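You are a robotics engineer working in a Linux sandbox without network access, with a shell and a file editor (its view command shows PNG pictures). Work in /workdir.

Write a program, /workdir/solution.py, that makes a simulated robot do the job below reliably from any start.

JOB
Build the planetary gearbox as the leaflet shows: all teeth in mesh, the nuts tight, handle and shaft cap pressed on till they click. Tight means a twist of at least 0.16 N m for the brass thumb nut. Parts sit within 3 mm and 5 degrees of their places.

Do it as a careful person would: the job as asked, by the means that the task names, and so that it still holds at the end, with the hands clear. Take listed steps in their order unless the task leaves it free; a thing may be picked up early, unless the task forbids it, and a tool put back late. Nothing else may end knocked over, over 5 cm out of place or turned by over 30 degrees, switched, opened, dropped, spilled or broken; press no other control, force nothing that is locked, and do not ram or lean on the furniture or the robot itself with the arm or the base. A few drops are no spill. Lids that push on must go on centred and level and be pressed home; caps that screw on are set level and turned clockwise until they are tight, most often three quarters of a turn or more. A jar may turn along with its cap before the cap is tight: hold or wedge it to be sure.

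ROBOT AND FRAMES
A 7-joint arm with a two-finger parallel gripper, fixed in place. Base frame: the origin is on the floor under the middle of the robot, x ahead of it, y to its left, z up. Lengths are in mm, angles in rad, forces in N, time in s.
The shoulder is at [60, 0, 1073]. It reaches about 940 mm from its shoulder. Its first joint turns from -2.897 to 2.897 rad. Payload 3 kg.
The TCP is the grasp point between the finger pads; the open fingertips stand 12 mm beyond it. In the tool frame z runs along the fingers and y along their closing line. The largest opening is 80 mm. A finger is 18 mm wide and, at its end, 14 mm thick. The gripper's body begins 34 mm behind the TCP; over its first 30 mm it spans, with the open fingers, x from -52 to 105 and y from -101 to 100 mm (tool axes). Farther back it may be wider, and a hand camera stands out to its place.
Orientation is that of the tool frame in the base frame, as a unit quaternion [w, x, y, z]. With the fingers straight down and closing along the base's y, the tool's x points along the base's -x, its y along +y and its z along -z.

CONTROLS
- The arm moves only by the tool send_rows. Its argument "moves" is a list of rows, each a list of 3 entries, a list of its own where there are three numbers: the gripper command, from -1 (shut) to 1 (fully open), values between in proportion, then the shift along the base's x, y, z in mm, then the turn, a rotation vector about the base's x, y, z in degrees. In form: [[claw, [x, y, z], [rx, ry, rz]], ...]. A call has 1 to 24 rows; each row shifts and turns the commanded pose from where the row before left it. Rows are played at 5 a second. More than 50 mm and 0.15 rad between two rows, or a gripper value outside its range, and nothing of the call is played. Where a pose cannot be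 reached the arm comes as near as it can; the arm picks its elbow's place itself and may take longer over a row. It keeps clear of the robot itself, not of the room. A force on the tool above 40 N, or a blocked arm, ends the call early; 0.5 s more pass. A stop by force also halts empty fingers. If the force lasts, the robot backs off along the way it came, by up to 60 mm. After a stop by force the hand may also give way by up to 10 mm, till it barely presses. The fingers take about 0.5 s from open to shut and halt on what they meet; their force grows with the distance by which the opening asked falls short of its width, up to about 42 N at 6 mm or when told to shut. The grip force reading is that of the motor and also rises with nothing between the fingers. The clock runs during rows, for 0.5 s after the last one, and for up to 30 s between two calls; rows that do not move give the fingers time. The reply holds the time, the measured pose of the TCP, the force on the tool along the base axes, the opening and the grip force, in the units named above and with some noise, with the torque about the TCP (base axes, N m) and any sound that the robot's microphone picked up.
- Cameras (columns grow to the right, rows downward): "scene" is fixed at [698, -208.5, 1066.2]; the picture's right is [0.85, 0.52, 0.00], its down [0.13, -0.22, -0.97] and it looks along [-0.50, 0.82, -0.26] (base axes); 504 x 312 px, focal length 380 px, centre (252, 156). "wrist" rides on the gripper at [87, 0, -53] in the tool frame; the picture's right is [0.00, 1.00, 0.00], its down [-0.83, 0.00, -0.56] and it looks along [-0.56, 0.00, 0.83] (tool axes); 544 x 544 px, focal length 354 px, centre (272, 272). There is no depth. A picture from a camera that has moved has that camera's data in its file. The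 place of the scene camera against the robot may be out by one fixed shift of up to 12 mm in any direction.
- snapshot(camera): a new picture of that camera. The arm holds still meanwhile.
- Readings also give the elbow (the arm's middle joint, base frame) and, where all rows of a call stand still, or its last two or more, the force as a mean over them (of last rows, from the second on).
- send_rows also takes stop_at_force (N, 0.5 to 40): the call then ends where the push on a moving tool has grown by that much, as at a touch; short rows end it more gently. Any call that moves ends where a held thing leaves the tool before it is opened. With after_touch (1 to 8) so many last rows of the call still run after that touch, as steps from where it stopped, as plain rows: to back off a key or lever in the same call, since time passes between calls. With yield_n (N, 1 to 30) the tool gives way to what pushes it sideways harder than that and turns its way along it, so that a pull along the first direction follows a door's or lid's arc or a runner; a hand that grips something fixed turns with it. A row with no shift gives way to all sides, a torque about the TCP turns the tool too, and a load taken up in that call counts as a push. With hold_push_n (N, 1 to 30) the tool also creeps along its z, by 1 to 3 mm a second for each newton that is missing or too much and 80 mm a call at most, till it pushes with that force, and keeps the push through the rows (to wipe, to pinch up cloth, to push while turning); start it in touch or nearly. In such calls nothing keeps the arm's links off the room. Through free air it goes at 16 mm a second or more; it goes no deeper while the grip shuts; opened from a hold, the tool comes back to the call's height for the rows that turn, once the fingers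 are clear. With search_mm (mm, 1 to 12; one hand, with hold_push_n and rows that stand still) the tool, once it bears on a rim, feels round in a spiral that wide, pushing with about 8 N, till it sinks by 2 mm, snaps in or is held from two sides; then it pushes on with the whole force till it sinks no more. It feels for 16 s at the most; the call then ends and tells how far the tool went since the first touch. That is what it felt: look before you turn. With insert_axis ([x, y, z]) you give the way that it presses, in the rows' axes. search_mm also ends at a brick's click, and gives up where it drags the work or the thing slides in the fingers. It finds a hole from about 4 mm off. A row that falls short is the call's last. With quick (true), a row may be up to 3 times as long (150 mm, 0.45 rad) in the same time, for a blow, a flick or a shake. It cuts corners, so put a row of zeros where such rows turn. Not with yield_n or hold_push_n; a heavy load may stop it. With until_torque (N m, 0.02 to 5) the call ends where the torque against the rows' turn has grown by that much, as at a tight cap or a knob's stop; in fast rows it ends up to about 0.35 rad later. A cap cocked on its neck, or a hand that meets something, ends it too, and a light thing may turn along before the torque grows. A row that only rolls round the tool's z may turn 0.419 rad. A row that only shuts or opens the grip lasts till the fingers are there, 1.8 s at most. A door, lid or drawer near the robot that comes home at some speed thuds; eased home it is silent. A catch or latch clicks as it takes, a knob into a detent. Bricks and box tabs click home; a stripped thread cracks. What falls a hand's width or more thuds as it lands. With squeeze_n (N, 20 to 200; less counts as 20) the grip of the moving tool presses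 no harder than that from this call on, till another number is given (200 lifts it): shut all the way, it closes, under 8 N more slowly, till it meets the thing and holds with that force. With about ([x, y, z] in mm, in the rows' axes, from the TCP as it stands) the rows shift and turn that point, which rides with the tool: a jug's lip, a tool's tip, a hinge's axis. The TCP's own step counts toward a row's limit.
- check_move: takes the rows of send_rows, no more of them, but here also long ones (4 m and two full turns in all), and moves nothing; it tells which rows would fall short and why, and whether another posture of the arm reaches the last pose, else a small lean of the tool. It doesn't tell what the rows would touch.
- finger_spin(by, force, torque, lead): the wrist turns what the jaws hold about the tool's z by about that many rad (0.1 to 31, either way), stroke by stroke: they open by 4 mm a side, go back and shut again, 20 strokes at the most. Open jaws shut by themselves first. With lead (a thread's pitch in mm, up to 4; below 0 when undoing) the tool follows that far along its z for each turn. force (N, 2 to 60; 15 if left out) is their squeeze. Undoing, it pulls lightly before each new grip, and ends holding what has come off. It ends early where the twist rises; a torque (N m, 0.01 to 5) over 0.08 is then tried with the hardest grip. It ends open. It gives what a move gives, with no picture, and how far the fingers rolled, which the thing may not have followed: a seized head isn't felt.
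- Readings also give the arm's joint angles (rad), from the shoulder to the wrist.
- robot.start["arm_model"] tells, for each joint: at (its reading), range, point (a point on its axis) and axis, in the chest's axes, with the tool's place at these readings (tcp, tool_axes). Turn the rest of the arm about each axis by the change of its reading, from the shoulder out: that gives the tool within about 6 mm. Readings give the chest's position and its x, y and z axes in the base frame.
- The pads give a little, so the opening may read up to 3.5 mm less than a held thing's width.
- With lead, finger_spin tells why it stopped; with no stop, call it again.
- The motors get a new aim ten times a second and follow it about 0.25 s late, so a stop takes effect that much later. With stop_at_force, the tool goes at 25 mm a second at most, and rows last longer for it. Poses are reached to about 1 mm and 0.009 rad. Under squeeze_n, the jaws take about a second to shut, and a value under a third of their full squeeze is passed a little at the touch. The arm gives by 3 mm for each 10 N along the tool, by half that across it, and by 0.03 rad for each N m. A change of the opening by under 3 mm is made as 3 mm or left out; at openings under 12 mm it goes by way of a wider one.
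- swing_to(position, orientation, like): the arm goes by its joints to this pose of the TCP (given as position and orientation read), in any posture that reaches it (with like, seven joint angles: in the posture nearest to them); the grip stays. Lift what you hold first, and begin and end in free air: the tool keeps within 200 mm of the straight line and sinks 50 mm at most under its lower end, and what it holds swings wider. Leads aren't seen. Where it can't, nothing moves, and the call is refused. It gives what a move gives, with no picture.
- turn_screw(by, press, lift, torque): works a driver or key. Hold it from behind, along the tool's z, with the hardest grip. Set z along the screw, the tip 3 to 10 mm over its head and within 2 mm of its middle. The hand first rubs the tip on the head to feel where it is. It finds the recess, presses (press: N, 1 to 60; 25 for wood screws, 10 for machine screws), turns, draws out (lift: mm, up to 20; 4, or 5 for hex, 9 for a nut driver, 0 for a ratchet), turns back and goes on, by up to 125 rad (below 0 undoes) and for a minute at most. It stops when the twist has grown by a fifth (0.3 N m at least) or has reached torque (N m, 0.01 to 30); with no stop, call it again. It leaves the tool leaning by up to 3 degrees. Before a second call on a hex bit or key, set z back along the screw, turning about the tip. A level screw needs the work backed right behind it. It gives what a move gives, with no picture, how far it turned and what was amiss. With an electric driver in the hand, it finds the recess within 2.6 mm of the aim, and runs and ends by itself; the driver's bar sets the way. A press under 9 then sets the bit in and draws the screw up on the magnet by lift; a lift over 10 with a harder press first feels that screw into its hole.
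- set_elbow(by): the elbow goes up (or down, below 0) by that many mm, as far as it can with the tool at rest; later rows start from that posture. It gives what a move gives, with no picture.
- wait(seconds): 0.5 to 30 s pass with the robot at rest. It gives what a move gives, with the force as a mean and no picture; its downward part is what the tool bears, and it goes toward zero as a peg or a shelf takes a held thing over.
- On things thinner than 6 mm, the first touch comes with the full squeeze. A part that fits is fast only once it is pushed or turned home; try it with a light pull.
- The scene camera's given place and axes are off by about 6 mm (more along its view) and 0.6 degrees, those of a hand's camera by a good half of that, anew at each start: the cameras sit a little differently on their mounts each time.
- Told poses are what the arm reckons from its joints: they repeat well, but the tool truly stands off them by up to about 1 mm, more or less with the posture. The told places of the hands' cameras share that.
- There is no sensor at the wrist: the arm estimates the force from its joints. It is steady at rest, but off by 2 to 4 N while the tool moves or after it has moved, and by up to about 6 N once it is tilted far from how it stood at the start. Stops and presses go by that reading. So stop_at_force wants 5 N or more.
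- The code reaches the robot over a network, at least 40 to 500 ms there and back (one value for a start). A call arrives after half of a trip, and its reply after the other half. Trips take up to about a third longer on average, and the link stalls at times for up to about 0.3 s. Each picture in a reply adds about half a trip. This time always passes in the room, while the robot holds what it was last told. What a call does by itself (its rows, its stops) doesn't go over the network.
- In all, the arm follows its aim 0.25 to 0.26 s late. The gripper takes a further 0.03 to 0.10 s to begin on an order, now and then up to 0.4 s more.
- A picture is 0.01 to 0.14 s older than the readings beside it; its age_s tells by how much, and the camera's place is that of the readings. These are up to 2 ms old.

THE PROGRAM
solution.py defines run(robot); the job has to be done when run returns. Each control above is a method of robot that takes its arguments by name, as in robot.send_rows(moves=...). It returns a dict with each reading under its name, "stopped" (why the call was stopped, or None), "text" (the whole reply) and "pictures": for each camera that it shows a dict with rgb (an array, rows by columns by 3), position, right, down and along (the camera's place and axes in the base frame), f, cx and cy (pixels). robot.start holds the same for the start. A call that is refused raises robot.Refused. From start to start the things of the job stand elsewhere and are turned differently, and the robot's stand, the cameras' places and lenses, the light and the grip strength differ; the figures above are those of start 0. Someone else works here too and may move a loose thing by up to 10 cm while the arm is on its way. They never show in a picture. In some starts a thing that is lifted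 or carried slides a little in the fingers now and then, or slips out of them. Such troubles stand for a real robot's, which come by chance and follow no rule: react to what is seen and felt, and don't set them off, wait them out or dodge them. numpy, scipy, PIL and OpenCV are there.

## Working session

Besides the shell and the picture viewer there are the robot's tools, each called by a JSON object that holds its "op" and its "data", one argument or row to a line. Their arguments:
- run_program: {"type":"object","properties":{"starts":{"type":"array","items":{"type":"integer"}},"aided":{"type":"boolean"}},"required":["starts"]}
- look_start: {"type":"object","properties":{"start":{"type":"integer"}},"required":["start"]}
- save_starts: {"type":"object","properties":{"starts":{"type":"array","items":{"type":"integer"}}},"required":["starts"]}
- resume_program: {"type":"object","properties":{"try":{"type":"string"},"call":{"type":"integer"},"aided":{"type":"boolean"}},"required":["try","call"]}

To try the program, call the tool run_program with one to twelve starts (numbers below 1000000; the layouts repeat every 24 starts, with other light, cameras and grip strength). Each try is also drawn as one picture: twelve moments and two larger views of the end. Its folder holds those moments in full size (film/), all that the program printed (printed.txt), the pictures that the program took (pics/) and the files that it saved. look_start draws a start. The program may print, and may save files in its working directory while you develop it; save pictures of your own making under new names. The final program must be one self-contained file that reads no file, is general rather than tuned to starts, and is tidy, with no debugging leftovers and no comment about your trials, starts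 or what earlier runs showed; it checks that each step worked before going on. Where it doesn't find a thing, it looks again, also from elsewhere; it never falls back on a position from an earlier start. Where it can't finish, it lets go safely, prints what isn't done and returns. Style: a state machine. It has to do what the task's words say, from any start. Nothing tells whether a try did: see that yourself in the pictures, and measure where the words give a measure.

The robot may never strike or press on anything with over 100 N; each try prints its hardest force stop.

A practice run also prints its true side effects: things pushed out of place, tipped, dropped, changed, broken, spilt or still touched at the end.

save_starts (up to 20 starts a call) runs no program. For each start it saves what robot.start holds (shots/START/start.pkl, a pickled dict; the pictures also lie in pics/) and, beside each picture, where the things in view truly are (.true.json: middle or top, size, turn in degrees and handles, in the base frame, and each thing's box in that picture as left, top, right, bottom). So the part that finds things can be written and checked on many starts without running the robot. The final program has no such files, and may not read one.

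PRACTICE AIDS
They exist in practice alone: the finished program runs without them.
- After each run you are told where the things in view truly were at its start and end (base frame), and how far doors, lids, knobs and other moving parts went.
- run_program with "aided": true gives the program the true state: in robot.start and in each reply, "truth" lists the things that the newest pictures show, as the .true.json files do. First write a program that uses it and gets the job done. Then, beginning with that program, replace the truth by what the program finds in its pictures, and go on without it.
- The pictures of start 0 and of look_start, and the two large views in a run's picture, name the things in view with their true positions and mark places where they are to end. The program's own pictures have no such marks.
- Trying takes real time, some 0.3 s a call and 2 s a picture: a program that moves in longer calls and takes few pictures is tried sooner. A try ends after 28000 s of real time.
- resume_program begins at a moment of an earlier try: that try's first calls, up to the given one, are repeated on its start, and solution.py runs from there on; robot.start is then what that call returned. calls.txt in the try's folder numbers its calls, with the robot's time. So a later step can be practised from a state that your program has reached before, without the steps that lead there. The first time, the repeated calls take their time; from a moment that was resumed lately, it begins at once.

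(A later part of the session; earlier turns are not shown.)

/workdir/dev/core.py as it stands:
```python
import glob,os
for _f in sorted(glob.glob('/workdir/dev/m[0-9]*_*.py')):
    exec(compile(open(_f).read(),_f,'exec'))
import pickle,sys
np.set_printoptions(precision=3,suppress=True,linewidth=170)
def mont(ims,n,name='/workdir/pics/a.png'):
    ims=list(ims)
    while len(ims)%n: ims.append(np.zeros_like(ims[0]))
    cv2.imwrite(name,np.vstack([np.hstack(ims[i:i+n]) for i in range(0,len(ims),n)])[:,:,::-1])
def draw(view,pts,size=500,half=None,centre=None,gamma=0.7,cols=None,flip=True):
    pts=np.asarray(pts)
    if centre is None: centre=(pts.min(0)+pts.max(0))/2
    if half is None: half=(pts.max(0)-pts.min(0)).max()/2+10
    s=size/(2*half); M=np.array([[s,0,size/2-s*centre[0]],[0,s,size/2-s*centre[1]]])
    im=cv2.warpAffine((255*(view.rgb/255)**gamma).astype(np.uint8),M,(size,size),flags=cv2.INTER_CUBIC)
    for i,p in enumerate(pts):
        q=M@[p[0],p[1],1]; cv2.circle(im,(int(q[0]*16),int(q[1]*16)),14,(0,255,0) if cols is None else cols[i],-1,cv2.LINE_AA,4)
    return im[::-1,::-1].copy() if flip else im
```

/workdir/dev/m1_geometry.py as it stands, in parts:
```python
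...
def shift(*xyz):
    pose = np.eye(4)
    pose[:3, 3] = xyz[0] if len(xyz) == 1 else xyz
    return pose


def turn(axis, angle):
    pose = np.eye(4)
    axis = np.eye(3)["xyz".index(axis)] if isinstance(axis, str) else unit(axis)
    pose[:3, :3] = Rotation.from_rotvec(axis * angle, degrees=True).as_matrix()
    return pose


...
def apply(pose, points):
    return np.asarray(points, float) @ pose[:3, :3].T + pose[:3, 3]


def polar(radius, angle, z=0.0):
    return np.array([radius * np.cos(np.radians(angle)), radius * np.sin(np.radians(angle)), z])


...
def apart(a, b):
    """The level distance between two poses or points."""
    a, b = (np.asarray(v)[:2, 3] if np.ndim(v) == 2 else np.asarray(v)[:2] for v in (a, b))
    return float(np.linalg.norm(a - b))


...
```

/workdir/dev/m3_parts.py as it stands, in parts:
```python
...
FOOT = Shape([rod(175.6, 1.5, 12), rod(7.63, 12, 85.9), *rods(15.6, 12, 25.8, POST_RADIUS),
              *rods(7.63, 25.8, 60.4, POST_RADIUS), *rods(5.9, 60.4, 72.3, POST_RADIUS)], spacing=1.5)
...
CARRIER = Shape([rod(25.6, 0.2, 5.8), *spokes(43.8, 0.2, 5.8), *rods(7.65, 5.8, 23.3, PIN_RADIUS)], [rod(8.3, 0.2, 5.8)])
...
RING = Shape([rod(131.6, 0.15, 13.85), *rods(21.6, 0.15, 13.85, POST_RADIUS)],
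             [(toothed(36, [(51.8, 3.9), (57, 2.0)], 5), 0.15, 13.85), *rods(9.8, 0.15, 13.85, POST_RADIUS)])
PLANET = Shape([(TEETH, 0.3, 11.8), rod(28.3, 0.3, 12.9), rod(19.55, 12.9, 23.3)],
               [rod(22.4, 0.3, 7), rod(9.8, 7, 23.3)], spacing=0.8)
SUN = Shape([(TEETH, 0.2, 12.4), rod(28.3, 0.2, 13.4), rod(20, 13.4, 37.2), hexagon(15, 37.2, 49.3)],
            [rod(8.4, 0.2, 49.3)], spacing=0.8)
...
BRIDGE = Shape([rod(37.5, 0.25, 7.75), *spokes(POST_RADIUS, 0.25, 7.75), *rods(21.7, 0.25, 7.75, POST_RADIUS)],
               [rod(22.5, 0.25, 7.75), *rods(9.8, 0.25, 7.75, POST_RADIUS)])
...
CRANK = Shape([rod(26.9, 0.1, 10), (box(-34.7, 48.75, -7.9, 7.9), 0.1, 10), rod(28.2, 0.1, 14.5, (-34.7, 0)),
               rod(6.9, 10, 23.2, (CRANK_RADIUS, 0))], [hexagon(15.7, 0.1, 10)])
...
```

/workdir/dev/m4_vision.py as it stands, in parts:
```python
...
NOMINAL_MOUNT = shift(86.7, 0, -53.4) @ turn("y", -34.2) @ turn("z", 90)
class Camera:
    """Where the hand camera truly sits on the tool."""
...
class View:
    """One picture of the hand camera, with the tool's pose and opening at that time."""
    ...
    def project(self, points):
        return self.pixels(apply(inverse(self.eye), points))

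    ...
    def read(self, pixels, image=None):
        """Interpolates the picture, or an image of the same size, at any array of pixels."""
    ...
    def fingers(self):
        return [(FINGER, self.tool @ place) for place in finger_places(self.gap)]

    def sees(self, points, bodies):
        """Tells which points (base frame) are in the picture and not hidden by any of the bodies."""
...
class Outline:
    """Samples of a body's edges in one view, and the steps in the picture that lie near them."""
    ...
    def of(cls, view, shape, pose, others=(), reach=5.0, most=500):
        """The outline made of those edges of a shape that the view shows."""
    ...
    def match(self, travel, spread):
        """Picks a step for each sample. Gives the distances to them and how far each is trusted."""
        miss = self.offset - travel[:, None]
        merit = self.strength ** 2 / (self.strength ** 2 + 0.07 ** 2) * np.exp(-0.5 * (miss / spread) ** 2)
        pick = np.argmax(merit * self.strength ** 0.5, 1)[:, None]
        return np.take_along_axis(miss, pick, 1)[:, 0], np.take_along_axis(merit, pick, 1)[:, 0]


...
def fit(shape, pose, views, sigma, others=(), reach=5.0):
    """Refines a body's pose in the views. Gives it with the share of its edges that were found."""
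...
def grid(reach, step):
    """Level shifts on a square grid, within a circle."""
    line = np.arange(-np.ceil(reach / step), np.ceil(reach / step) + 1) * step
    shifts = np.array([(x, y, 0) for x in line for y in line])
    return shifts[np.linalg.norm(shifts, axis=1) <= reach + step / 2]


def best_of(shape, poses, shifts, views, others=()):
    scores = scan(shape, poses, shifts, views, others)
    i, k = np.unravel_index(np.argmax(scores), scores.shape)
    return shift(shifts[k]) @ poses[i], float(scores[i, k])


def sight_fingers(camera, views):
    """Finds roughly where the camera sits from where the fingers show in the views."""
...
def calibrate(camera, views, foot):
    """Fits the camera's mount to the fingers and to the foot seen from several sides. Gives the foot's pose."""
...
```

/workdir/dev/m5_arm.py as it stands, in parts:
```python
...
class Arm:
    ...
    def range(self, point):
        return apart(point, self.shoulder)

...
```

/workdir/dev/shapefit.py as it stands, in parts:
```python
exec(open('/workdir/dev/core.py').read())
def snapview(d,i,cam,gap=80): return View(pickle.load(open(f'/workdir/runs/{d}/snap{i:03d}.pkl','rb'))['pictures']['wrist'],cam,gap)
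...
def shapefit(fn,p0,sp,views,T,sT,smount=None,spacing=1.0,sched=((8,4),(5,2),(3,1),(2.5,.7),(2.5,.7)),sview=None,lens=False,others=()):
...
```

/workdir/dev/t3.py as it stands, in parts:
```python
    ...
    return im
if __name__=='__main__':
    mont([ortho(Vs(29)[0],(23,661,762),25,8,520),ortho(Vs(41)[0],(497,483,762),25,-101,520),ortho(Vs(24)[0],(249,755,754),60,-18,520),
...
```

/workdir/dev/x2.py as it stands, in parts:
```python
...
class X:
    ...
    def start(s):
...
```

View /workdir/runs/006_start0/film.png

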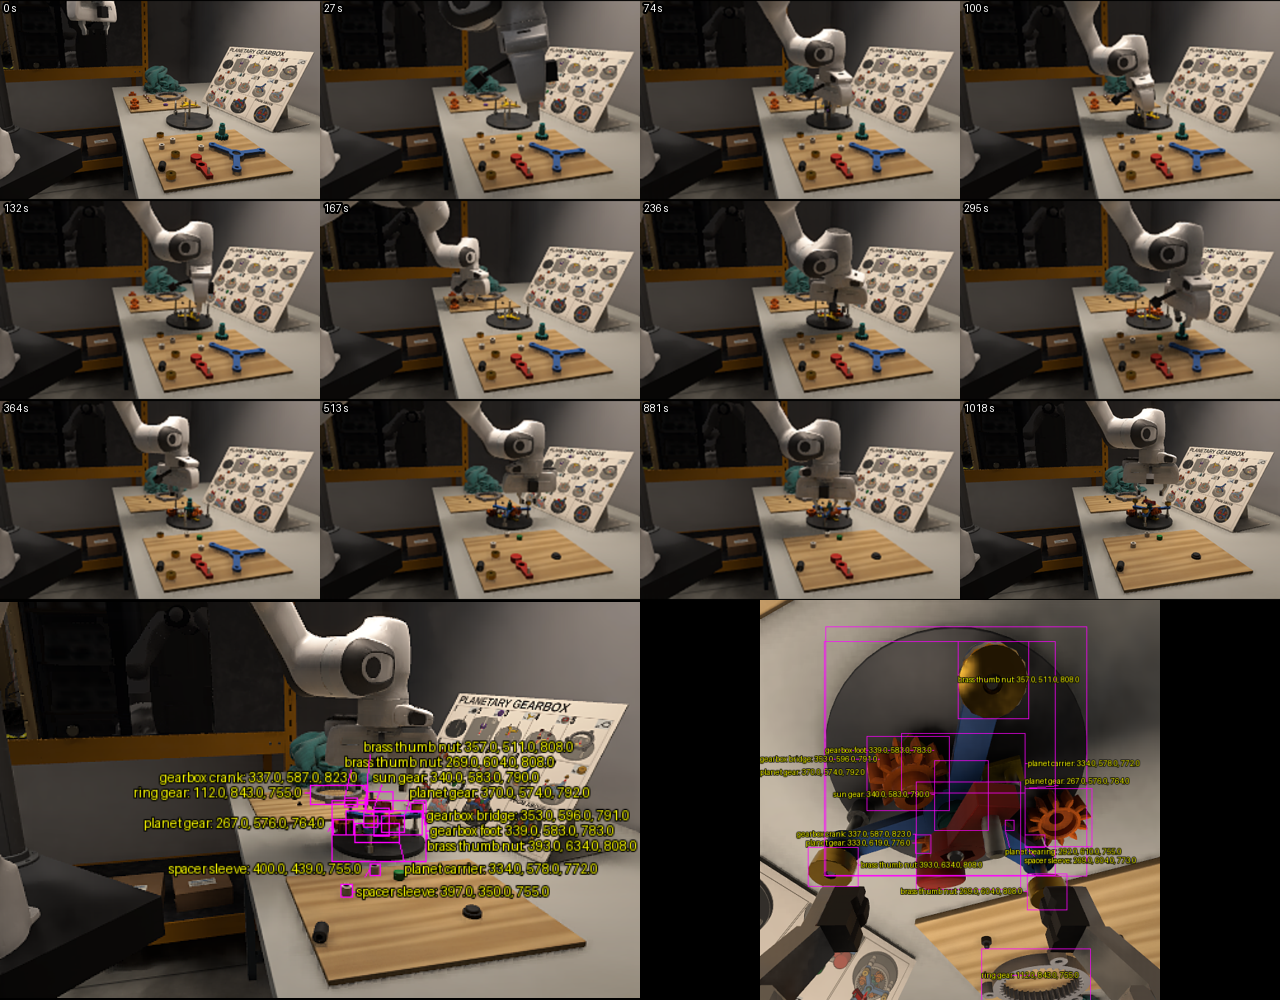

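```bash
cd /workdir; cat > dev/rv.py <<'EOF'
"""rv.py RUN tag... : montage of marks (e.g. 017_hover) or plain views (17)"""
exec(open('/workdir/dev/core.py').read())
def load(run,n,cam=None):
    d=pickle.load(open(f'/workdir/runs/{run}/v{n:03d}.pkl','rb'))
    if cam is None: cam=Camera(); cam.mount=d['mount']
    E=d['tool']@NOMINAL_MOUNT
    v=View(dict(rgb=d['rgb'],f=d['f'],cx=d['centre'][0]+.5,cy=d['centre'][1]+.5,position=E[:3,3],right=E[:3,0],down=E[:3,1],along=E[:3,2]),cam,d['gap']); v.number=n
    return v
def marks(run,n):
    return [(f.split('_')[-1][:-4],)+pickle.load(open(f,'rb')) for f in sorted(glob.glob(f'/workdir/runs/{run}/m{n:03d}_*.pkl'))]
def panel(run,n,size=440,half=None,dots=True):
    v=load(run,n); ms=marks(run,n); pts=[];cols=[];centre=np.array([272,272.]);h=272
    if ms:
        _,_,mount,bodies=ms[-1]; v.camera.mount=mount; bodies=[(globals()[k],p) for k,p in bodies]
        for i,(S,P) in enumerate(bodies):
            if not dots: break
            o=Outline.of(v,S,P,bodies[:i]+bodies[i+1:],reach=3,most=260 if S.radius<30 else 500)
            if len(o.start): m,t=o.match(0*o.start[:,0],.8); pts+=list(o.start); cols+=[(0,255,0) if a>.25 else (255,0,255) for a in t]
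        S,P=bodies[-1]; centre=v.project(apply(P,S.middle)); h=half or np.clip(S.radius*7+40,110,272)
        if h>=272: centre=np.array([272,272.])
    im=draw(v,np.array(pts+[[-99,-99]]),size,half=h,centre=centre,cols=cols+[(0,0,0)])
    cv2.putText(im,f'{n} '+(ms[-1][0] if ms else ''),(4,16),0,.55,(255,255,255),2); return im
if __name__=='__main__':
    run=sys.argv[1]; a=sys.argv[2:]; dots='-n' not in a; half=272 if '-w' in a else None
    ns=[int(x) for x in a if x[0]!='-']
    k=3 if len(ns) in(1,2,3,5,6,9) else 4
    mont([panel(run,n,440 if k==3 else 330,half,dots) for n in ns],min(k,len(ns)))
EOF
awk '/========= planet bearing 104/,/========= planet bearing 131/' runs/006_start0/log.txt | cut -c1-260; awk '/========= ring/,/========= planet gear 212/' runs/006_start0/log.txt | cut -c1-260; python dev/rv.py 006_start0 20 21 22 25 26 29 30 32 33
```

```text
========= planet bearing 104.4
PLAN 89 3.54791936402982 (22, 0, np.float64(0.0)) [787.12  94.66 765.99  10.36  -0.     0.01]
send_rows {} t109.6 p[-5.1, 784.6, 817.5] F[0.3, -1.4, 1.6] T[0.17, -0.11, 0.03] gap51.7 q7 -0.12 
   miss [ 1.17 -0.09 -1.51 -0.28  0.21 -0.1 ]
VIEW 19
HOVER [ 0.24  1.12 -1.22 -0.44 -0.05 -0.  ] 0.5493375318070084
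send_rows {} t111.0 p[-3.6, 785.8, 786.5] F[-0.4, 0.5, 0.6] T[-0.05, -0.03, -0.01] gap35.7 q7 -0.13 
   miss [ 1.06 -0.15 -1.24 -0.33  0.29 -0.19]
send_rows {'stop_at_force': 8} t112.9 p[-3.5, 785.8, 764.1] F[0.0, -0.9, 1.8] T[0.13, 0.02, 0.14] gap35.7 q7 -0.13 
   miss [ 0.85 -0.22 -0.57 -0.38  0.37 -0.29]
VIEW 20
DOWN [ 0.08 -0.25  0.41 -0.43 -0.05  0.  ] 0.5449735723739887 off [-0.13 -0.22  1.07 -0.49  0.03 -0.1 ]
send_rows {} t114.2 p[-3.4, 785.7, 765.1] F[-1.2, -0.6, -0.3] T[0.09, -0.12, 0.01] gap35.7 q7 -0.13 
   miss [ 0.62 -0.34 -0.5  -0.18  0.17  0.18]
send_rows {} t115.3 p[-3.3, 785.7, 765.1] F[-1.1, -0.6, 0.0] T[0.09, -0.13, 0.0] gap20.7 q7 -0.13 mean force: [-1.09, -0.59, -0.03]
   miss [ 0.52 -0.34 -0.5  -0.18  0.17  0.18]
GRIP 20.7 42.2 moved [0.1 0.  0.  0.  0.  0. ]
send_rows {} t117.2 p[-3.1, 785.6, 790.1] F[0.4, -1.1, -0.2] T[-0.04, 0.0, -0.09] gap20.7 q7 -0.12 
   miss [ 0.32 -0.24 -0.5  -0.18  0.17  0.18]
PLACE release 0.0
send_rows {} t121.7 p[373.3, 573.1, 804.2] F[-0.2, -0.6, 1.0] T[-0.06, -0.01, -0.12] gap20.7 q7 0.50 
   miss [ 1.09 -0.36 -0.78  0.27  0.01 -0.44]
VIEW 21
FOOT [ 0.13  0.17  0.05  0.03  0.01 -0.21] 0.6967548167466642
HELD (tool axes) [ 0.41  0.05  0.16 -0.26  0.51 -0.  ] 0.7067685237151672
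send_rows {} t123.0 p[375.4, 572.5, 800.8] F[-1.9, -1.3, 0.9] T[0.05, -0.15, 0.02] gap20.7 q7 0.52 
   miss [ 0.44  0.05 -0.97  0.17  0.17 -0.03]
send_rows {} t123.9 p[374.7, 573.4, 797.8] F[-0.3, -0.8, 1.6] T[0.03, -0.11, -0.03] gap20.7 q7 0.51 
   miss [ 0.48 -0.44 -0.16  0.25  0.03  0.05]
ALIGNED [ 0.05 -0.49  0.81  0.09 -0.14  0.07]
send_rows {'stop_at_force': 8} t125.6 p[375.7, 572.3, 792.8] F[3.4, -2.1, 3.5] T[-0.01, -0.06, 0.13] gap20.7 q7 0.51 
   miss [-0.47  0.17 -2.34  0.29  0.12  0.12]
ENTER [ 0.95 -0.61 14.19 -0.03 -0.08 -0.07] entry 18 [ 3.4 -2.1  3.5]
send_rows {'stop_at_force': 12} t127.6 p[378.1, 572.2, 787.5] F[0.2, -2.0, 2.8] T[0.1, 0.04, 0.09] gap20.7 q7 0.51 stopped in row 6: the force on the tool changed by as much as was asked; the commanded pose now lies on the row's line, as far along as the tool 
   miss [ -2.87   0.27 -12.23   0.12   0.31   0.23]
DESCENDED [ 3.35 -0.71  8.89  0.13 -0.28 -0.19] [ 0.2 -2.   2.8]
send_rows {} t128.7 p[377.9, 572.2, 786.5] F[-0.1, -0.4, 0.4] T[-0.02, -0.04, 0.07] gap28.7 q7 0.51 mean force: [0.01, -0.81, 0.9]
   miss [0.2 0.  1.  0.  0.  0. ]
send_rows {} t130.2 p[377.9, 572.2, 816.3] F[0.4, -0.2, 1.1] T[-0.12, 0.09, -0.1] gap28.7 q7 0.52 
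   miss [ 0.2   0.    1.2   0.    0.   -0.11]
send_rows {} t131.8 p[378.0, 572.3, 816.4] F[0.4, -0.2, 1.0] T[-0.12, 0.08, -0.09] gap69.7 q7 0.52 mean force: [0.4, -0.19, 0.99]
   miss [ 0.1 -0.1  1.1  0.   0.   0. ]
VIEW 22
SEATED [ 1.6  -0.05 11.09  0.55 -1.1  -0.  ] 0.5509487240089604
========= planet bearing 131.8
========= ring gear 184.7
PLAN 77 17.600125132022413 (14.5, 0, np.float64(14.0)) [779.97  87.39 761.72  84.07   0.01  -0.03]
send_rows {} t189.5 p[96.5, 779.7, 812.4] F[-0.2, 0.0, 1.2] T[-0.26, -0.15, -0.21] gap44.5 q7 -1.32 
   miss [-0.94 -0.54 -0.68  0.16  0.23  0.06]
VIEW 31
HOVER [0.02 0.01 0.26 0.1  0.45 0.09] 0.5377995885295782
send_rows {} t191.2 p[96.0, 779.0, 782.3] F[-0.4, -1.6, 0.2] T[-0.12, -0.05, -0.07] gap28.6 q7 -1.32 
   miss [-1.16 -0.42  0.96  0.26  0.22  0.2 ]
send_rows {'stop_at_force': 8} t193.2 p[95.6, 779.3, 762.3] F[0.1, 0.6, 1.3] T[-0.35, -0.05, 0.06] gap28.6 q7 -1.33 
   miss [-0.99 -0.59  0.6   0.36  0.22  0.35]
VIEW 32
DOWN [ 0.06  0.02 -0.04 -0.1  -0.07  0.08] 0.46410133814887794 off [ 0.3  -0.14 -0.31  0.   -0.08  0.23]
send_rows {} t194.7 p[95.7, 779.3, 762.5] F[-0.3, 0.4, 1.2] T[-0.32, -0.06, 0.07] gap13.4 q7 -1.33 mean force: [0.04, 0.48, 1.34]
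   miss [-1.09 -0.59  0.4   0.36  0.22  0.35]
GRIP 13.4 41.8 moved [0.1 0.  0.2 0.  0.  0. ]
send_rows {} t196.6 p[96.1, 778.8, 787.1] F[0.7, -1.8, -0.3] T[-0.02, -0.09, -0.17] gap0.0 q7 -1.32 stopped in row 6: the held thing left the tool; the commanded pose is now the measured one
   miss [-1.49 -0.09  0.8   0.36  0.22  0.35]
PLACE release 14.0
send_rows {} t201.5 p[297.9, 623.5, 834.9] F[0.2, -0.7, 1.0] T[0.08, -0.05, -0.11] gap0.0 q7 0.41 
   miss [-0.72 -0.15 -0.73  0.01  0.31  0.11]
VIEW 33
FOOT [-0.38 -0.39 -0.13  0.01 -0.01  0.11] 0.690776139308955
HELD (tool axes) [-0.08  0.19 -0.4   0.28  0.1  -0.37] 0.14408939554626168
send_rows {} t202.9 p[296.1, 622.4, 830.8] F[-1.0, -0.8, 0.9] T[0.06, -0.18, 0.0] gap0.0 q7 0.40 
   miss [ 0.26  0.35 -0.59  0.22  0.09 -0.15]
send_rows {} t203.8 p[297.3, 623.4, 828.6] F[-0.7, -1.2, 1.2] T[-0.11, -0.16, -0.05] gap0.0 q7 0.40 
   miss [ 0.04 -0.16 -0.26 -0.35 -0.1   0.07]
ALIGNED [-0.22 -0.51  0.33 -0.56 -0.19  0.21]
send_rows {'stop_at_force': 8} t205.7 p[297.3, 622.1, 820.4] F[-0.1, -0.6, 1.9] T[-0.19, -0.07, -0.08] gap0.0 q7 0.41 
   miss [-0.18  0.63  0.28 -0.43  0.05  0.28]
ENTER [ 0.22 -0.79 40.47  0.09 -0.15 -0.21] entry 47 [-0.1 -0.6  1.9]
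send_rows {'stop_at_force': 12} t208.2 p[297.5, 622.8, 794.6] F[0.5, -1.5, -0.1] T[0.0, -0.02, -0.03] gap0.0 q7 0.41 
   miss [-0.38 -0.07 -0.39 -0.13 -0.07 -0.08]
DESCENDED [ 0.42 -0.09 14.67 -0.22 -0.03  0.15] [ 0.5 -1.5 -0.1]
send_rows {} t209.3 p[297.5, 622.8, 794.5] F[0.4, -1.4, -0.1] T[0.01, -0.02, -0.02] gap21.9 q7 0.41 mean force: [0.44, -1.47, -0.1]
   miss [-0.38 -0.07 -0.29 -0.13 -0.07 -0.08]
send_rows {} t211.0 p[297.2, 621.8, 837.6] F[-0.7, 0.0, 0.6] T[-0.21, -0.2, -0.14] gap21.9 q7 0.39 
   miss [-0.08  0.93 -0.39 -0.13 -0.07 -0.08]
send_rows {} t212.1 p[297.3, 621.9, 837.6] F[-0.7, 0.0, 0.7] T[-0.2, -0.21, -0.14] gap70.4 q7 0.39 mean force: [-0.73, 0.0, 0.71]
   miss [-0.18  0.83 -0.39 -0.13 -0.07 -0.08]
VIEW 34
SEATED [-0.04 -0.04 -2.37 -0.82 -0.63 12.16] 0.10668218008362566
========= planet gear 212.1
```

View /workdir/pics/a.png

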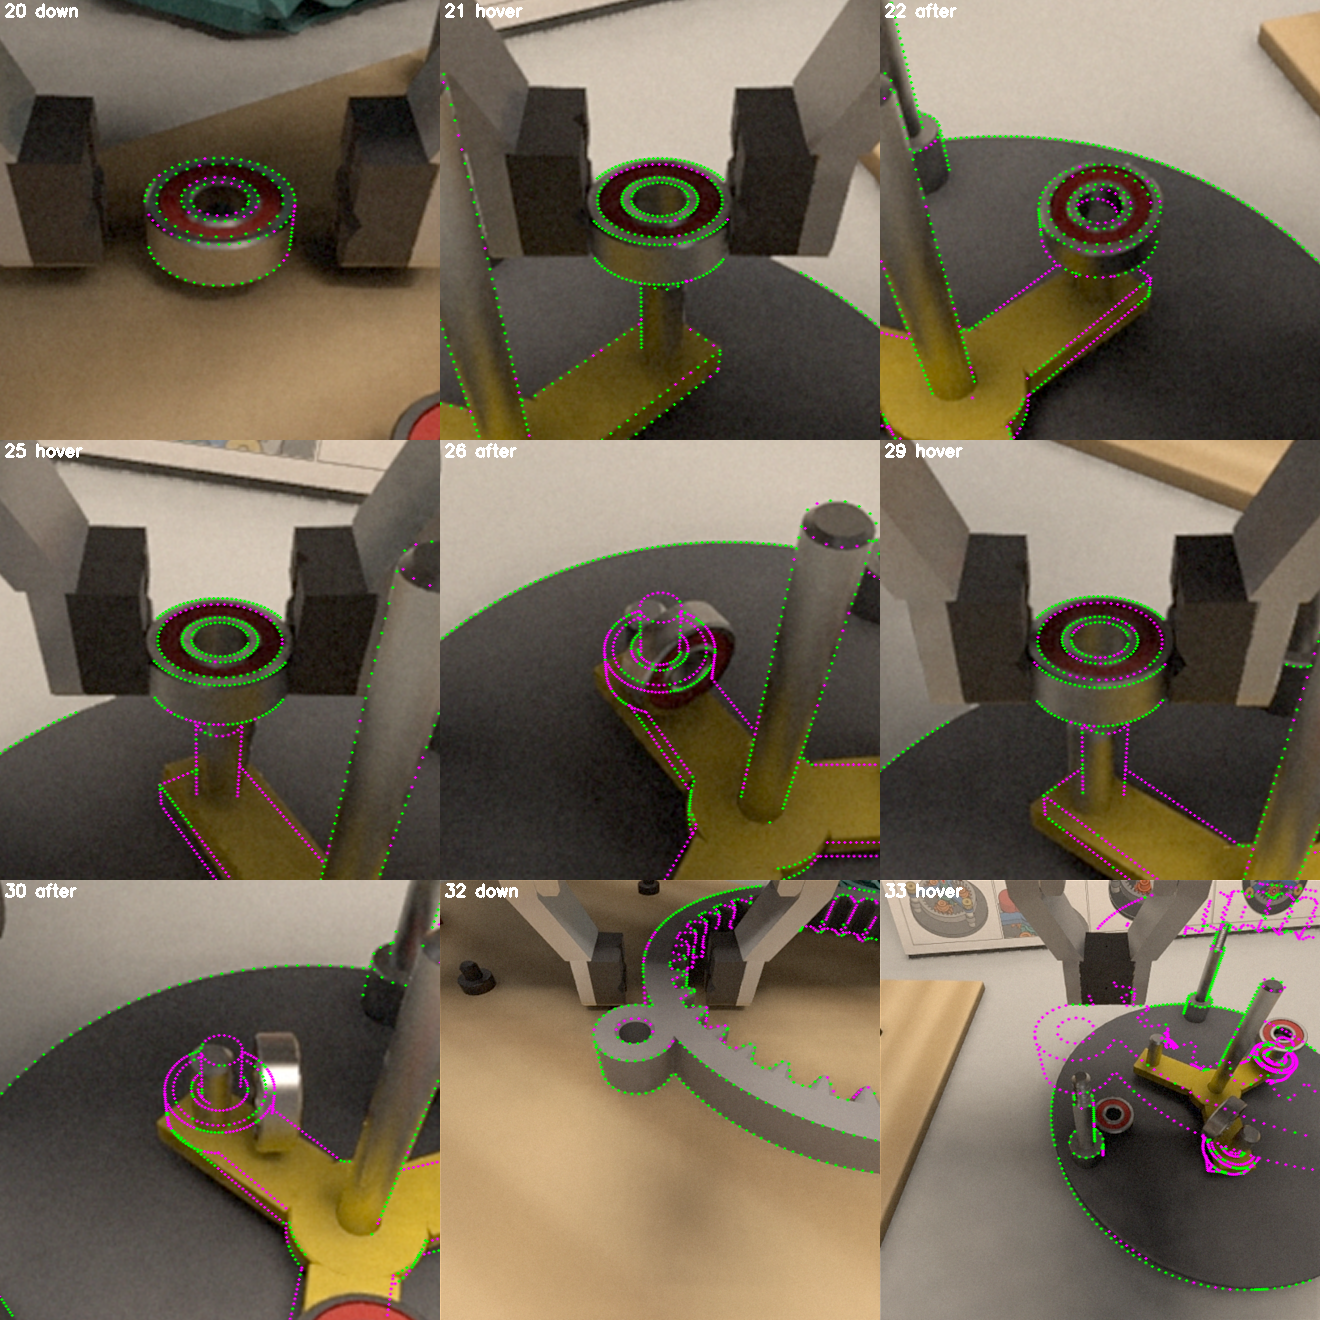

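```bash
cd /workdir; grep -n "left the tool\|sound\|thud\|click" runs/006_start0/log.txt | cut -c1-300; awk '/========= spacer sleeve 315/,0' runs/006_start0/log.txt | grep -vE "^(send_rows|   miss|VIEW|finger_spin|clock|position|orient|force|ft_t|finger_gap|gripper|joint|elbow|chest|$)" | cut -c1-420 | sed -n '1,110p'
```

```text
291:send_rows {} t196.6 p[96.1, 778.8, 787.1] F[0.7, -1.8, -0.3] T[-0.02, -0.09, -0.17] gap0.0 q7 -1.32 stopped in row 6: the held thing left the tool; the commanded pose is now the measured one
506:send_rows {} t329.8 p[403.5, 485.0, 855.8] F[0.1, -2.1, 1.4] T[0.13, -0.13, 0.0] gap0.0 q7 -0.02 stopped in row 8: the held thing left the tool; the commanded pose is now the measured one
========= spacer sleeve 315.7
PLAN 156 0.6354475369416588 (16, 0, np.float64(0.0)) [448.69  46.23 763.    13.77   0.    -0.  ]
HOVER [ 3.19  0.53 -0.33 -0.    0.11  0.  ] 0.5401300702545452
DOWN [ 0.37  0.2  -0.34  0.28  0.04  0.  ] 0.5225378020566812 off [-0.3   0.56 -1.06  0.24 -0.01  0.25]
GRIP 15.0 41.9 moved [-0.2   0.1   0.1   0.16 -0.04 -0.  ]
PLACE release 0.0
FOOT [ 0.44  0.55  0.2  -0.01  0.   -0.09] 0.7789592907859146
HELD (tool axes) [ 0.16  0.07  0.02  0.01 -0.02  0.  ] 0.017313292833191316
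ALIGNED [ 0.17  0.    0.92  0.16  0.02 -0.24]
ENTER [ 0.23  0.1  31.38  0.37 -0.25 -0.27] entry 33 [ 0.  -1.2  6.5]
DESCENDED [ 0.13 -0.   31.38  0.42 -0.35 -0.27] [-0.4  0.3  2.5]
SEATED [-0.39 -0.45 -3.33  0.02 -0.29  0.  ] 0.12220463760905965
========= spacer sleeve 340.0
PLAN 156 0.648431808410234 (16, 0, np.float64(0.0)) [493.76  49.36 762.43 -18.71  -0.     0.  ]
HOVER [ 0.37  0.3  -0.35 -0.   -0.1  -0.  ] 0.6948947308570221
DOWN [-0.5  -0.21  0.71  0.16 -0.35  0.  ] 0.5874342292216779 off [-0.08 -0.38  0.19  0.35 -0.28  0.27]
GRIP 14.1 41.9 moved [-0.1  -0.1   0.   -0.    0.    0.47]
PLACE release 0.0
FOOT [-0.26 -0.4   0.02 -0.02 -0.02 -0.06] 0.5425455485914968
HELD (tool axes) [-1.31 -0.07  0.51 -0.15 -1.13 -0.01] 0.6303488943882158
ALIGNED [-0.92 -0.13  0.36  0.11  0.01  0.14]
ENTER [-0.98  0.43 26.84 -0.04 -0.09  0.43] entry 33 [0.  0.2 2.4]
DESCENDED [ 0.22  0.53  1.84 -0.05 -0.66  0.44] [ 3.  -0.4  6.9]
SEATED [-0.44 -0.42 -3.26 -0.22  0.15 -0.  ] 0.2853261683567048
========= spacer sleeve 365.4
PLAN 85 0.20496748242421292 (16, 0, np.float64(0.0)) [556.88  42.17 762.58   2.97  -0.    -0.  ]
HOVER [ 2.29  0.11  0.1  -0.01  0.   -0.  ] 0.05878992403567556
DOWN [ 1.02  0.73 -1.42  0.01  0.02 -0.  ] 0.078307140554942 off [ 1.06  0.69 -1.55  0.06  0.17 -0.04]
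GRIP 0.0 32.1 moved [ 0.    0.    0.   -0.18  0.42 -0.15]
PLACE release 0.0
FOOT [ 0.05  0.27  0.19 -0.02  0.03  0.17] 0.668839200012724
HELD (tool axes) [ 0.84 -1.    0.09 -0.14 -0.13 -0.  ] 0.44881720285060334
ALIGNED [-0.03 -0.03 -1.06 -0.31  0.16 -0.19]
ENTER [ 0.03 -0.27 30.36  0.31 -0.16  0.19] entry 33 [-0.4 -1.3  2.2]
SEARCHED [-2.17 -5.67 30.26  0.47 -0.2  -0.17]
DESCENDED [-2.37 -5.77 30.26  0.73 -0.19 -1.35] [-1.2 -2.1  3.9]
SEATED [-0.06  0.14  6.05 -0.3  -0.04  0.  ] 0.1411514670114842
========= gearbox bridge 408.3
PLAN 40 1.2577086625754141 (16, 0, np.float64(0.0)) [667.1   37.46 766.03   7.54  -0.01   0.01]
HOVER [-0.31 -0.18  0.6  -0.04 -0.04 -0.06] 0.6407831483034302
DOWN [-0.02 -0.13  0.2  -0.2  -0.06 -0.09] 0.6008251272707199 off [ 0.24  0.11  0.88 -0.56  0.04  0.19]
GRIP 15.1 41.8 moved [ 0.    0.1  -0.2  -0.11 -0.04 -0.  ]
PLACE release 0.0
FOOT [-0.11 -0.11 -0.56 -0.   -0.01 -0.19] 0.5387432169153972
HELD (tool axes) [-0.25 -0.02  0.32 -0.27 -0.37 -0.21] 0.6130541265881363
ALIGNED [ 0.23  0.59 -0.09  0.12 -0.17 -0.12]
ENTER [-0.53 -0.19 17.29  0.19 -0.32  0.12] entry 22 [ 0.3 -0.2  0.6]
DESCENDED [ 0.37  0.61  6.89  0.08 -0.36  0.12] [-1.  -1.8  2.2]
SEATED [-0.17  0.18 -3.42 -0.02  0.27  0.12] 0.28114558517049243
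========= brass thumb nut 433.4
PLAN 20 0.36113158496249664 (24, 0, np.float64(0.0)) [474.31  55.62 763.54   4.39  -0.     0.  ]
HOVER [-0.27  0.16  0.02 -0.22 -0.01 -0.  ] 0.7768870799333653
DOWN [-0.06 -0.46  0.5  -0.3   0.1  -0.  ] 0.6860979832451106 off [-0.36 -0.62  0.56 -0.42  0.14  0.  ]
GRIP 23.0 42.1 moved [0.1 0.  0.1 0.  0.  0. ]
PLACE release 0.0
FOOT [ 0.11 -0.06  0.23  0.06 -0.02  0.08] 0.8107490859645263
HELD (tool axes) [-0.5   0.05  0.47 -0.06 -0.13 -0.  ] 0.8972223651030276
ALIGNED [-0.41 -0.25 -0.34  0.1   0.41  0.42]
ENTER [ 0.01 -0.25  6.74  0.08  0.22  0.24] entry 11 [-2.3 -1.3  4.3]
SPUN [  -0.19    0.05    4.44   -0.08    1.33 -110.27] clock: 512.8
mean force: [-0.33, -1.73, -0.66]
fingers rolled: 17.628
strokes: 7
SPUN [  -0.19   -0.15    2.54    0.6     0.94 -111.39] clock: 572.8
mean force: [0.99, -0.26, 0.66]
fingers rolled: 15.708
strokes: 6
SPUN [ 0.11  0.05  0.64  0.51 -0.17 44.85] clock: 612.9
mean force: [0.04, 0.27, 0.2]
fingers rolled: 4.538
strokes: 5
stopped: the twist at the wrist rose to the torque asked for
SEATED [-0.06  0.1   0.7  -0.88 -0.16 -0.  ] 0.7781243866918796
========= brass thumb nut 615.5
PLAN 20 0.16639527408482396 (24, 0, np.float64(0.0)) [457.52  27.38 763.5    2.65  -0.    -0.  ]
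HOVER [ 0.09  0.32  0.01 -0.09  0.17  0.  ] 0.7275893410461645
DOWN [-0.29 -0.19  0.36 -0.12  0.19  0.  ] 0.6973171393681238 off [-0.52  0.17 -0.03 -0.    0.06  0.01]
GRIP 23.0 42.1 moved [-0.2 -0.2  0.   0.   0.   0. ]
PLACE release 0.0
FOOT [-0.17 -0.07  0.1  -0.01  0.01 -0.22] 0.516710360578588
HELD (tool axes) [-0.44  0.04  0.16 -0.1   0.06 -0.  ] 0.8190790711601492
ALIGNED [ 0.27  0.07 -0.12  0.15 -0.24 -0.32]
ENTER [ 0.03 -0.17  6.32 -0.04 -0.1  -0.09] entry 11 [ 0.5 -4.2  3.3]
SPUN [   0.03    0.43    2.82   -0.57   -0.06 -131.25] clock: 698.0
mean force: [-0.32, -0.03, 0.36]
fingers rolled: 17.977
strokes: 7
SPUN [  -0.67   -0.77   -0.08    0.04    0.57 -132.02] clock: 758.5
mean force: [-0.4, 0.18, 1.11]
fingers rolled: 15.708
strokes: 6
SPUN [-0.77 -1.07 -0.58  0.08  0.29 43.05] clock: 799.2
mean force: [-0.53, -0.38, -0.69]
fingers rolled: 4.102
strokes: 5
stopped: the twist at the wrist rose to the torque asked for
SEATED [-1.03 -0.88  0.22 -0.48 -0.79 -0.  ] 0.7786828631375553
========= brass thumb nut 801.9
PLAN 20 0.2837732836024594 (24, 0, np.float64(0.0)) [477.41  39.4  763.42   5.29  -0.     0.  ]
HOVER [-0.05  0.25  0.04 -0.05  0.08  0.  ] 0.722435510771218
DOWN [-0.18 -0.26  0.33 -0.16  0.21 -0.  ] 0.7193701367452495 off [-0.16  0.28 -0.01  0.02  0.02 -0.48]
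GRIP 23.0 41.5 moved [ 0.   -0.1  -0.2  -0.04  0.11 -0.15]
PLACE release 0.0
FOOT [-0.81  0.14  0.13 -0.01  0.03  0.73] 0.660125552058005
HELD (tool axes) [-0.66 -0.05  0.07  0.01  0.01  0.  ] 0.8404357631298511
ALIGNED [-1.7   0.52  0.14 -0.06 -0.16 -0.01]
ENTER [ 0.1  -0.22  5.96  0.06  0.16  0.01] entry 11 [0.3 0.  1.5]
SPUN [   0.6    -0.32    2.76    0.44   -0.18 -130.35] clock: 881.4
mean force: [-0.61, -0.17, -0.5]
fingers rolled: 17.977
```

```bash
cd /workdir; grep  "^finger_spin" runs/006_start0/log.txt | cut -c1-700;  awk '/========= spacer sleeve 315/,/========= gearbox bridge/' runs/006_start0/log.txt | grep -A4 "^GRIP" | cut -c1-250
```

```text
finger_spin {'by': 25, 'force': 15, 'torque': 0.25, 'lead': 1.0} t512.8 p[394.5, 633.9, 821.4] F[-0.5, -1.8, -0.1] T[0.02, -0.09, -0.01] gap37.1 q7 1.93 mean force: [-0.33, -1.73, -0.66] | fingers rolled: 17.628 | strokes: 7
finger_spin {'by': 25, 'force': 15, 'torque': 0.25, 'lead': 1.0} t572.8 p[394.5, 633.7, 819.5] F[1.0, -0.3, 0.7] T[-0.07, 0.03, -0.07] gap35.9 q7 1.96 mean force: [0.99, -0.26, 0.66] | fingers rolled: 15.708 | strokes: 6
finger_spin {'by': 25, 'force': 15, 'torque': 0.25, 'lead': 1.0} t612.9 p[394.8, 633.9, 817.6] F[0.0, 0.3, 0.2] T[0.0, -0.01, -0.19] gap35.7 q7 -0.50 mean force: [0.04, 0.27, 0.2] | fingers rolled: 4.538 | strokes: 5 | stopped: the twist at the wrist rose to the torque asked for
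finger_spin {'by': 25, 'force': 15, 'torque': 0.25, 'lead': 1.0} t698.0 p[269.4, 606.1, 820.4] F[-0.1, -0.1, 0.4] T[-0.14, -0.14, 0.0] gap36.2 q7 2.07 mean force: [-0.32, -0.03, 0.36] | fingers rolled: 17.977 | strokes: 7
finger_spin {'by': 25, 'force': 15, 'torque': 0.25, 'lead': 1.0} t758.5 p[268.7, 604.9, 817.5] F[-0.7, 0.4, 1.3] T[-0.1, -0.18, 0.1] gap36.7 q7 2.07 mean force: [-0.4, 0.18, 1.11] | fingers rolled: 15.708 | strokes: 6
finger_spin {'by': 25, 'force': 15, 'torque': 0.25, 'lead': 1.0} t799.2 p[268.6, 604.6, 817.0] F[-0.6, -0.2, -0.7] T[-0.03, -0.15, -0.07] gap35.9 q7 -0.57 mean force: [-0.53, -0.38, -0.69] | fingers rolled: 4.102 | strokes: 5 | stopped: the twist at the wrist rose to the torque asked for
finger_spin {'by': 25, 'force': 15, 'torque': 0.25, 'lead': 1.0} t881.4 p[356.2, 510.6, 820.3] F[-0.9, 0.3, -0.4] T[-0.12, -0.11, -0.04] gap36.0 q7 2.07 mean force: [-0.61, -0.17, -0.5] | fingers rolled: 17.977 | strokes: 7
finger_spin {'by': 25, 'force': 15, 'torque': 0.25, 'lead': 1.0} t942.2 p[356.6, 510.3, 818.3] F[0.4, 0.0, 0.7] T[-0.15, 0.08, -0.19] gap36.7 q7 2.08 mean force: [0.08, 0.04, 0.68] | fingers rolled: 15.708 | strokes: 6
finger_spin {'by': 25, 'force': 15, 'torque': 0.25, 'lead': 1.0} t983.1 p[356.7, 510.2, 818.2] F[-0.1, -2.3, 0.9] T[0.15, 0.04, -0.1] gap36.0 q7 -0.51 mean force: [-0.16, -2.32, 0.89] | fingers rolled: 4.102 | strokes: 5 | stopped: the twist at the wrist rose to the torque asked for
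GRIP 15.0 41.9 moved [-0.2   0.1   0.1   0.16 -0.04 -0.  ]
send_rows {} t327.4 p[373.8, 324.6, 786.9] F[0.1, -0.9, 0.6] T[-0.02, -0.01, -0.25] gap15.0 q7 -0.18 
   miss [-0.15  0.42  0.19  0.21 -0.21 -0.52]
PLACE release 0.0
send_rows {} t329.8 p[403.5, 485.0, 855.8] F[0.1, -2.1, 1.4] T[0.13, -0.13, 0.0] gap0.0 q7 -0.02 stopped in row 8: the held thing left the tool; the commanded pose is now the measured one
--
GRIP 14.1 41.9 moved [-0.1  -0.1   0.   -0.    0.    0.47]
send_rows {} t351.0 p[381.5, 374.8, 787.7] F[-0.2, -0.9, 1.1] T[-0.08, 0.0, -0.23] gap14.1 q7 0.36 
   miss [ 0.72  0.62 -0.01  0.04  0.05 -0.14]
PLACE release 0.0
send_rows {} t354.1 p[268.4, 605.7, 834.6] F[0.7, -1.0, -0.1] T[0.03, 0.1, 0.03] gap14.1 q7 0.09 
--
GRIP 0.0 32.1 moved [ 0.    0.    0.   -0.18  0.42 -0.15]
send_rows {} t378.2 p[475.2, 374.7, 786.3] F[-0.3, -0.7, -0.9] T[0.01, -0.01, -0.14] gap0.0 q7 -0.01 
   miss [ 1.26  0.27 -0.03  0.2  -0.26 -0.12]
PLACE release 0.0
send_rows {} t380.9 p[355.1, 510.8, 836.0] F[0.9, -1.4, -0.6] T[-0.01, 0.0, 0.0] gap0.0 q7 0.12 
```

```bash
cd /workdir
cat > dev/label.py <<'EOF'
exec(open('/workdir/dev/shapefit.py').read())
NAMES={'thrust collar':'COLLAR','planet carrier':'CARRIER','planet bearing':'BEARING','ring gear':'RING','planet gear':'PLANET','sun gear':'SUN','spacer sleeve':'SLEEVE','gearbox bridge':'BRIDGE','brass thumb nut':'NUT','gearbox crank':'CRANK','shaft cap':'CAP','crank handle':'HANDLE'}
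PERIOD={CARRIER:120,RING:120,BRIDGE:120,PLANET:30,SUN:60,CRANK:360}
out={}
for st in (0,1,2,3,4,5,6,8,9,10):
    cam=Camera(); d=f'004_start{st}'; things=[]
    for i in range(1,15):
        S=pickle.load(open(f'/workdir/runs/{d}/snap{i:03d}.pkl','rb'))
        for t in S['truth']:
            if not any(u['name']==t['name'] and apart(u['centre'],t['centre'])<8 for u in things): things.append(t)
    tr=[x for x in things if x['name']=='gearbox foot'][0]
    views=[snapview(d,i,cam) for i in range(1,15)]
    T=shift(tr['centre'][0],tr['centre'][1],740)@turn('z',tr['yaw']+90)
    sight_fingers(cam,views[:4]); T,_=best_of(FOOT,[T@turn('z',a) for a in range(-6,6,2)],grid(8,1.5),views[:1]); F=calibrate(cam,views[:4],T)
    parts=[]
    for t in things:
        if t['name'] not in NAMES:
            if t['name']!='gearbox foot': print(st,'other',t)
            continue
        S=globals()[NAMES[t['name']]]; c=t['centre']; P=shift(c[0],c[1],t['foot_top_z'][0])
        vs=sorted([v for v in views if v.sees(np.array([c]),v.fingers())[0]],key=lambda v:np.linalg.norm(v.project(P[:3,3])-272))[:3]
        per=PERIOD.get(S,0)
        poses=[P@turn('z',a) for a in (np.arange(0,per,min(5,150/S.radius)) if per else [0])]
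        if t['tilt']>5:
            poses=[shift(c)@turn(polar(1,d_),t['tilt'])@turn('z',a)@shift(-S.middle) for d_ in range(0,360,15) for a in (range(0,30,6) if per else [0])]
        P,q=best_of(S,poses,grid(24 if S in(CARRIER,BRIDGE,RING,CRANK) else 3,1.2),vs)
        tl=3 if t['tilt']>5 else .05
        P,q2=fit(S,P,vs,[2,2,.7,tl,tl,3],reach=3)
        parts.append((NAMES[t['name']],P))
        if t['tilt']>1 or q2<.5: print(st,t['name'],t['tilt'],t['foot_top_z'],round(q,2),round(q2,2))
    print(st,len(parts),sorted(set(NAMES.values())-{p[0] for p in parts}))
    out[st]=(cam.mount,F,parts)
pickle.dump(out,open('/workdir/dev/labels.pkl','wb'))
EOF
time python dev/label.py
```

```text
0 planet gear 14 [738.0, 775.0] 0.55 0.62
0 18 ['CAP', 'HANDLE']
1 15 ['CAP', 'HANDLE', 'NUT']
2 16 ['CAP', 'HANDLE']
3 planet gear 0 [748.0, 771.0] 0.48 0.41
3 sun gear 0 [748.0, 797.0] 0.42 0.43
3 gearbox bridge 0 [754.0, 762.0] 0.7 0.39
3 brass thumb nut 0 [748.0, 761.0] 0.6 0.47
3 17 ['CAP', 'HANDLE']
4 planet gear 0 [748.0, 771.0] 0.55 0.49
4 17 ['CAP', 'HANDLE']
5 crank handle 90 [748.0, 766.0] 0.71 0.72
5 19 ['CAP']
6 15 ['CAP', 'HANDLE', 'NUT']
8 15 ['CAP', 'HANDLE', 'NUT']
9 thrust collar 0 [748.0, 756.0] 0.67 0.44
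9 planet gear 14 [739.0, 774.0] 0.57 0.64
9 planet gear 0 [748.0, 771.0] 0.59 0.5
9 sun gear 0 [748.0, 797.0] 0.47 0.48
9 gearbox bridge 0 [754.0, 762.0] 0.67 0.48
9 brass thumb nut 0 [748.0, 761.0] 0.64 0.43
9 18 ['CAP', 'HANDLE']
10 planet gear 15 [738.0, 775.0] 0.54 0.57
10 18 ['CAP', 'HANDLE']
real	3m1.963s
user	3m8.887s
sys	0m4.089s
```

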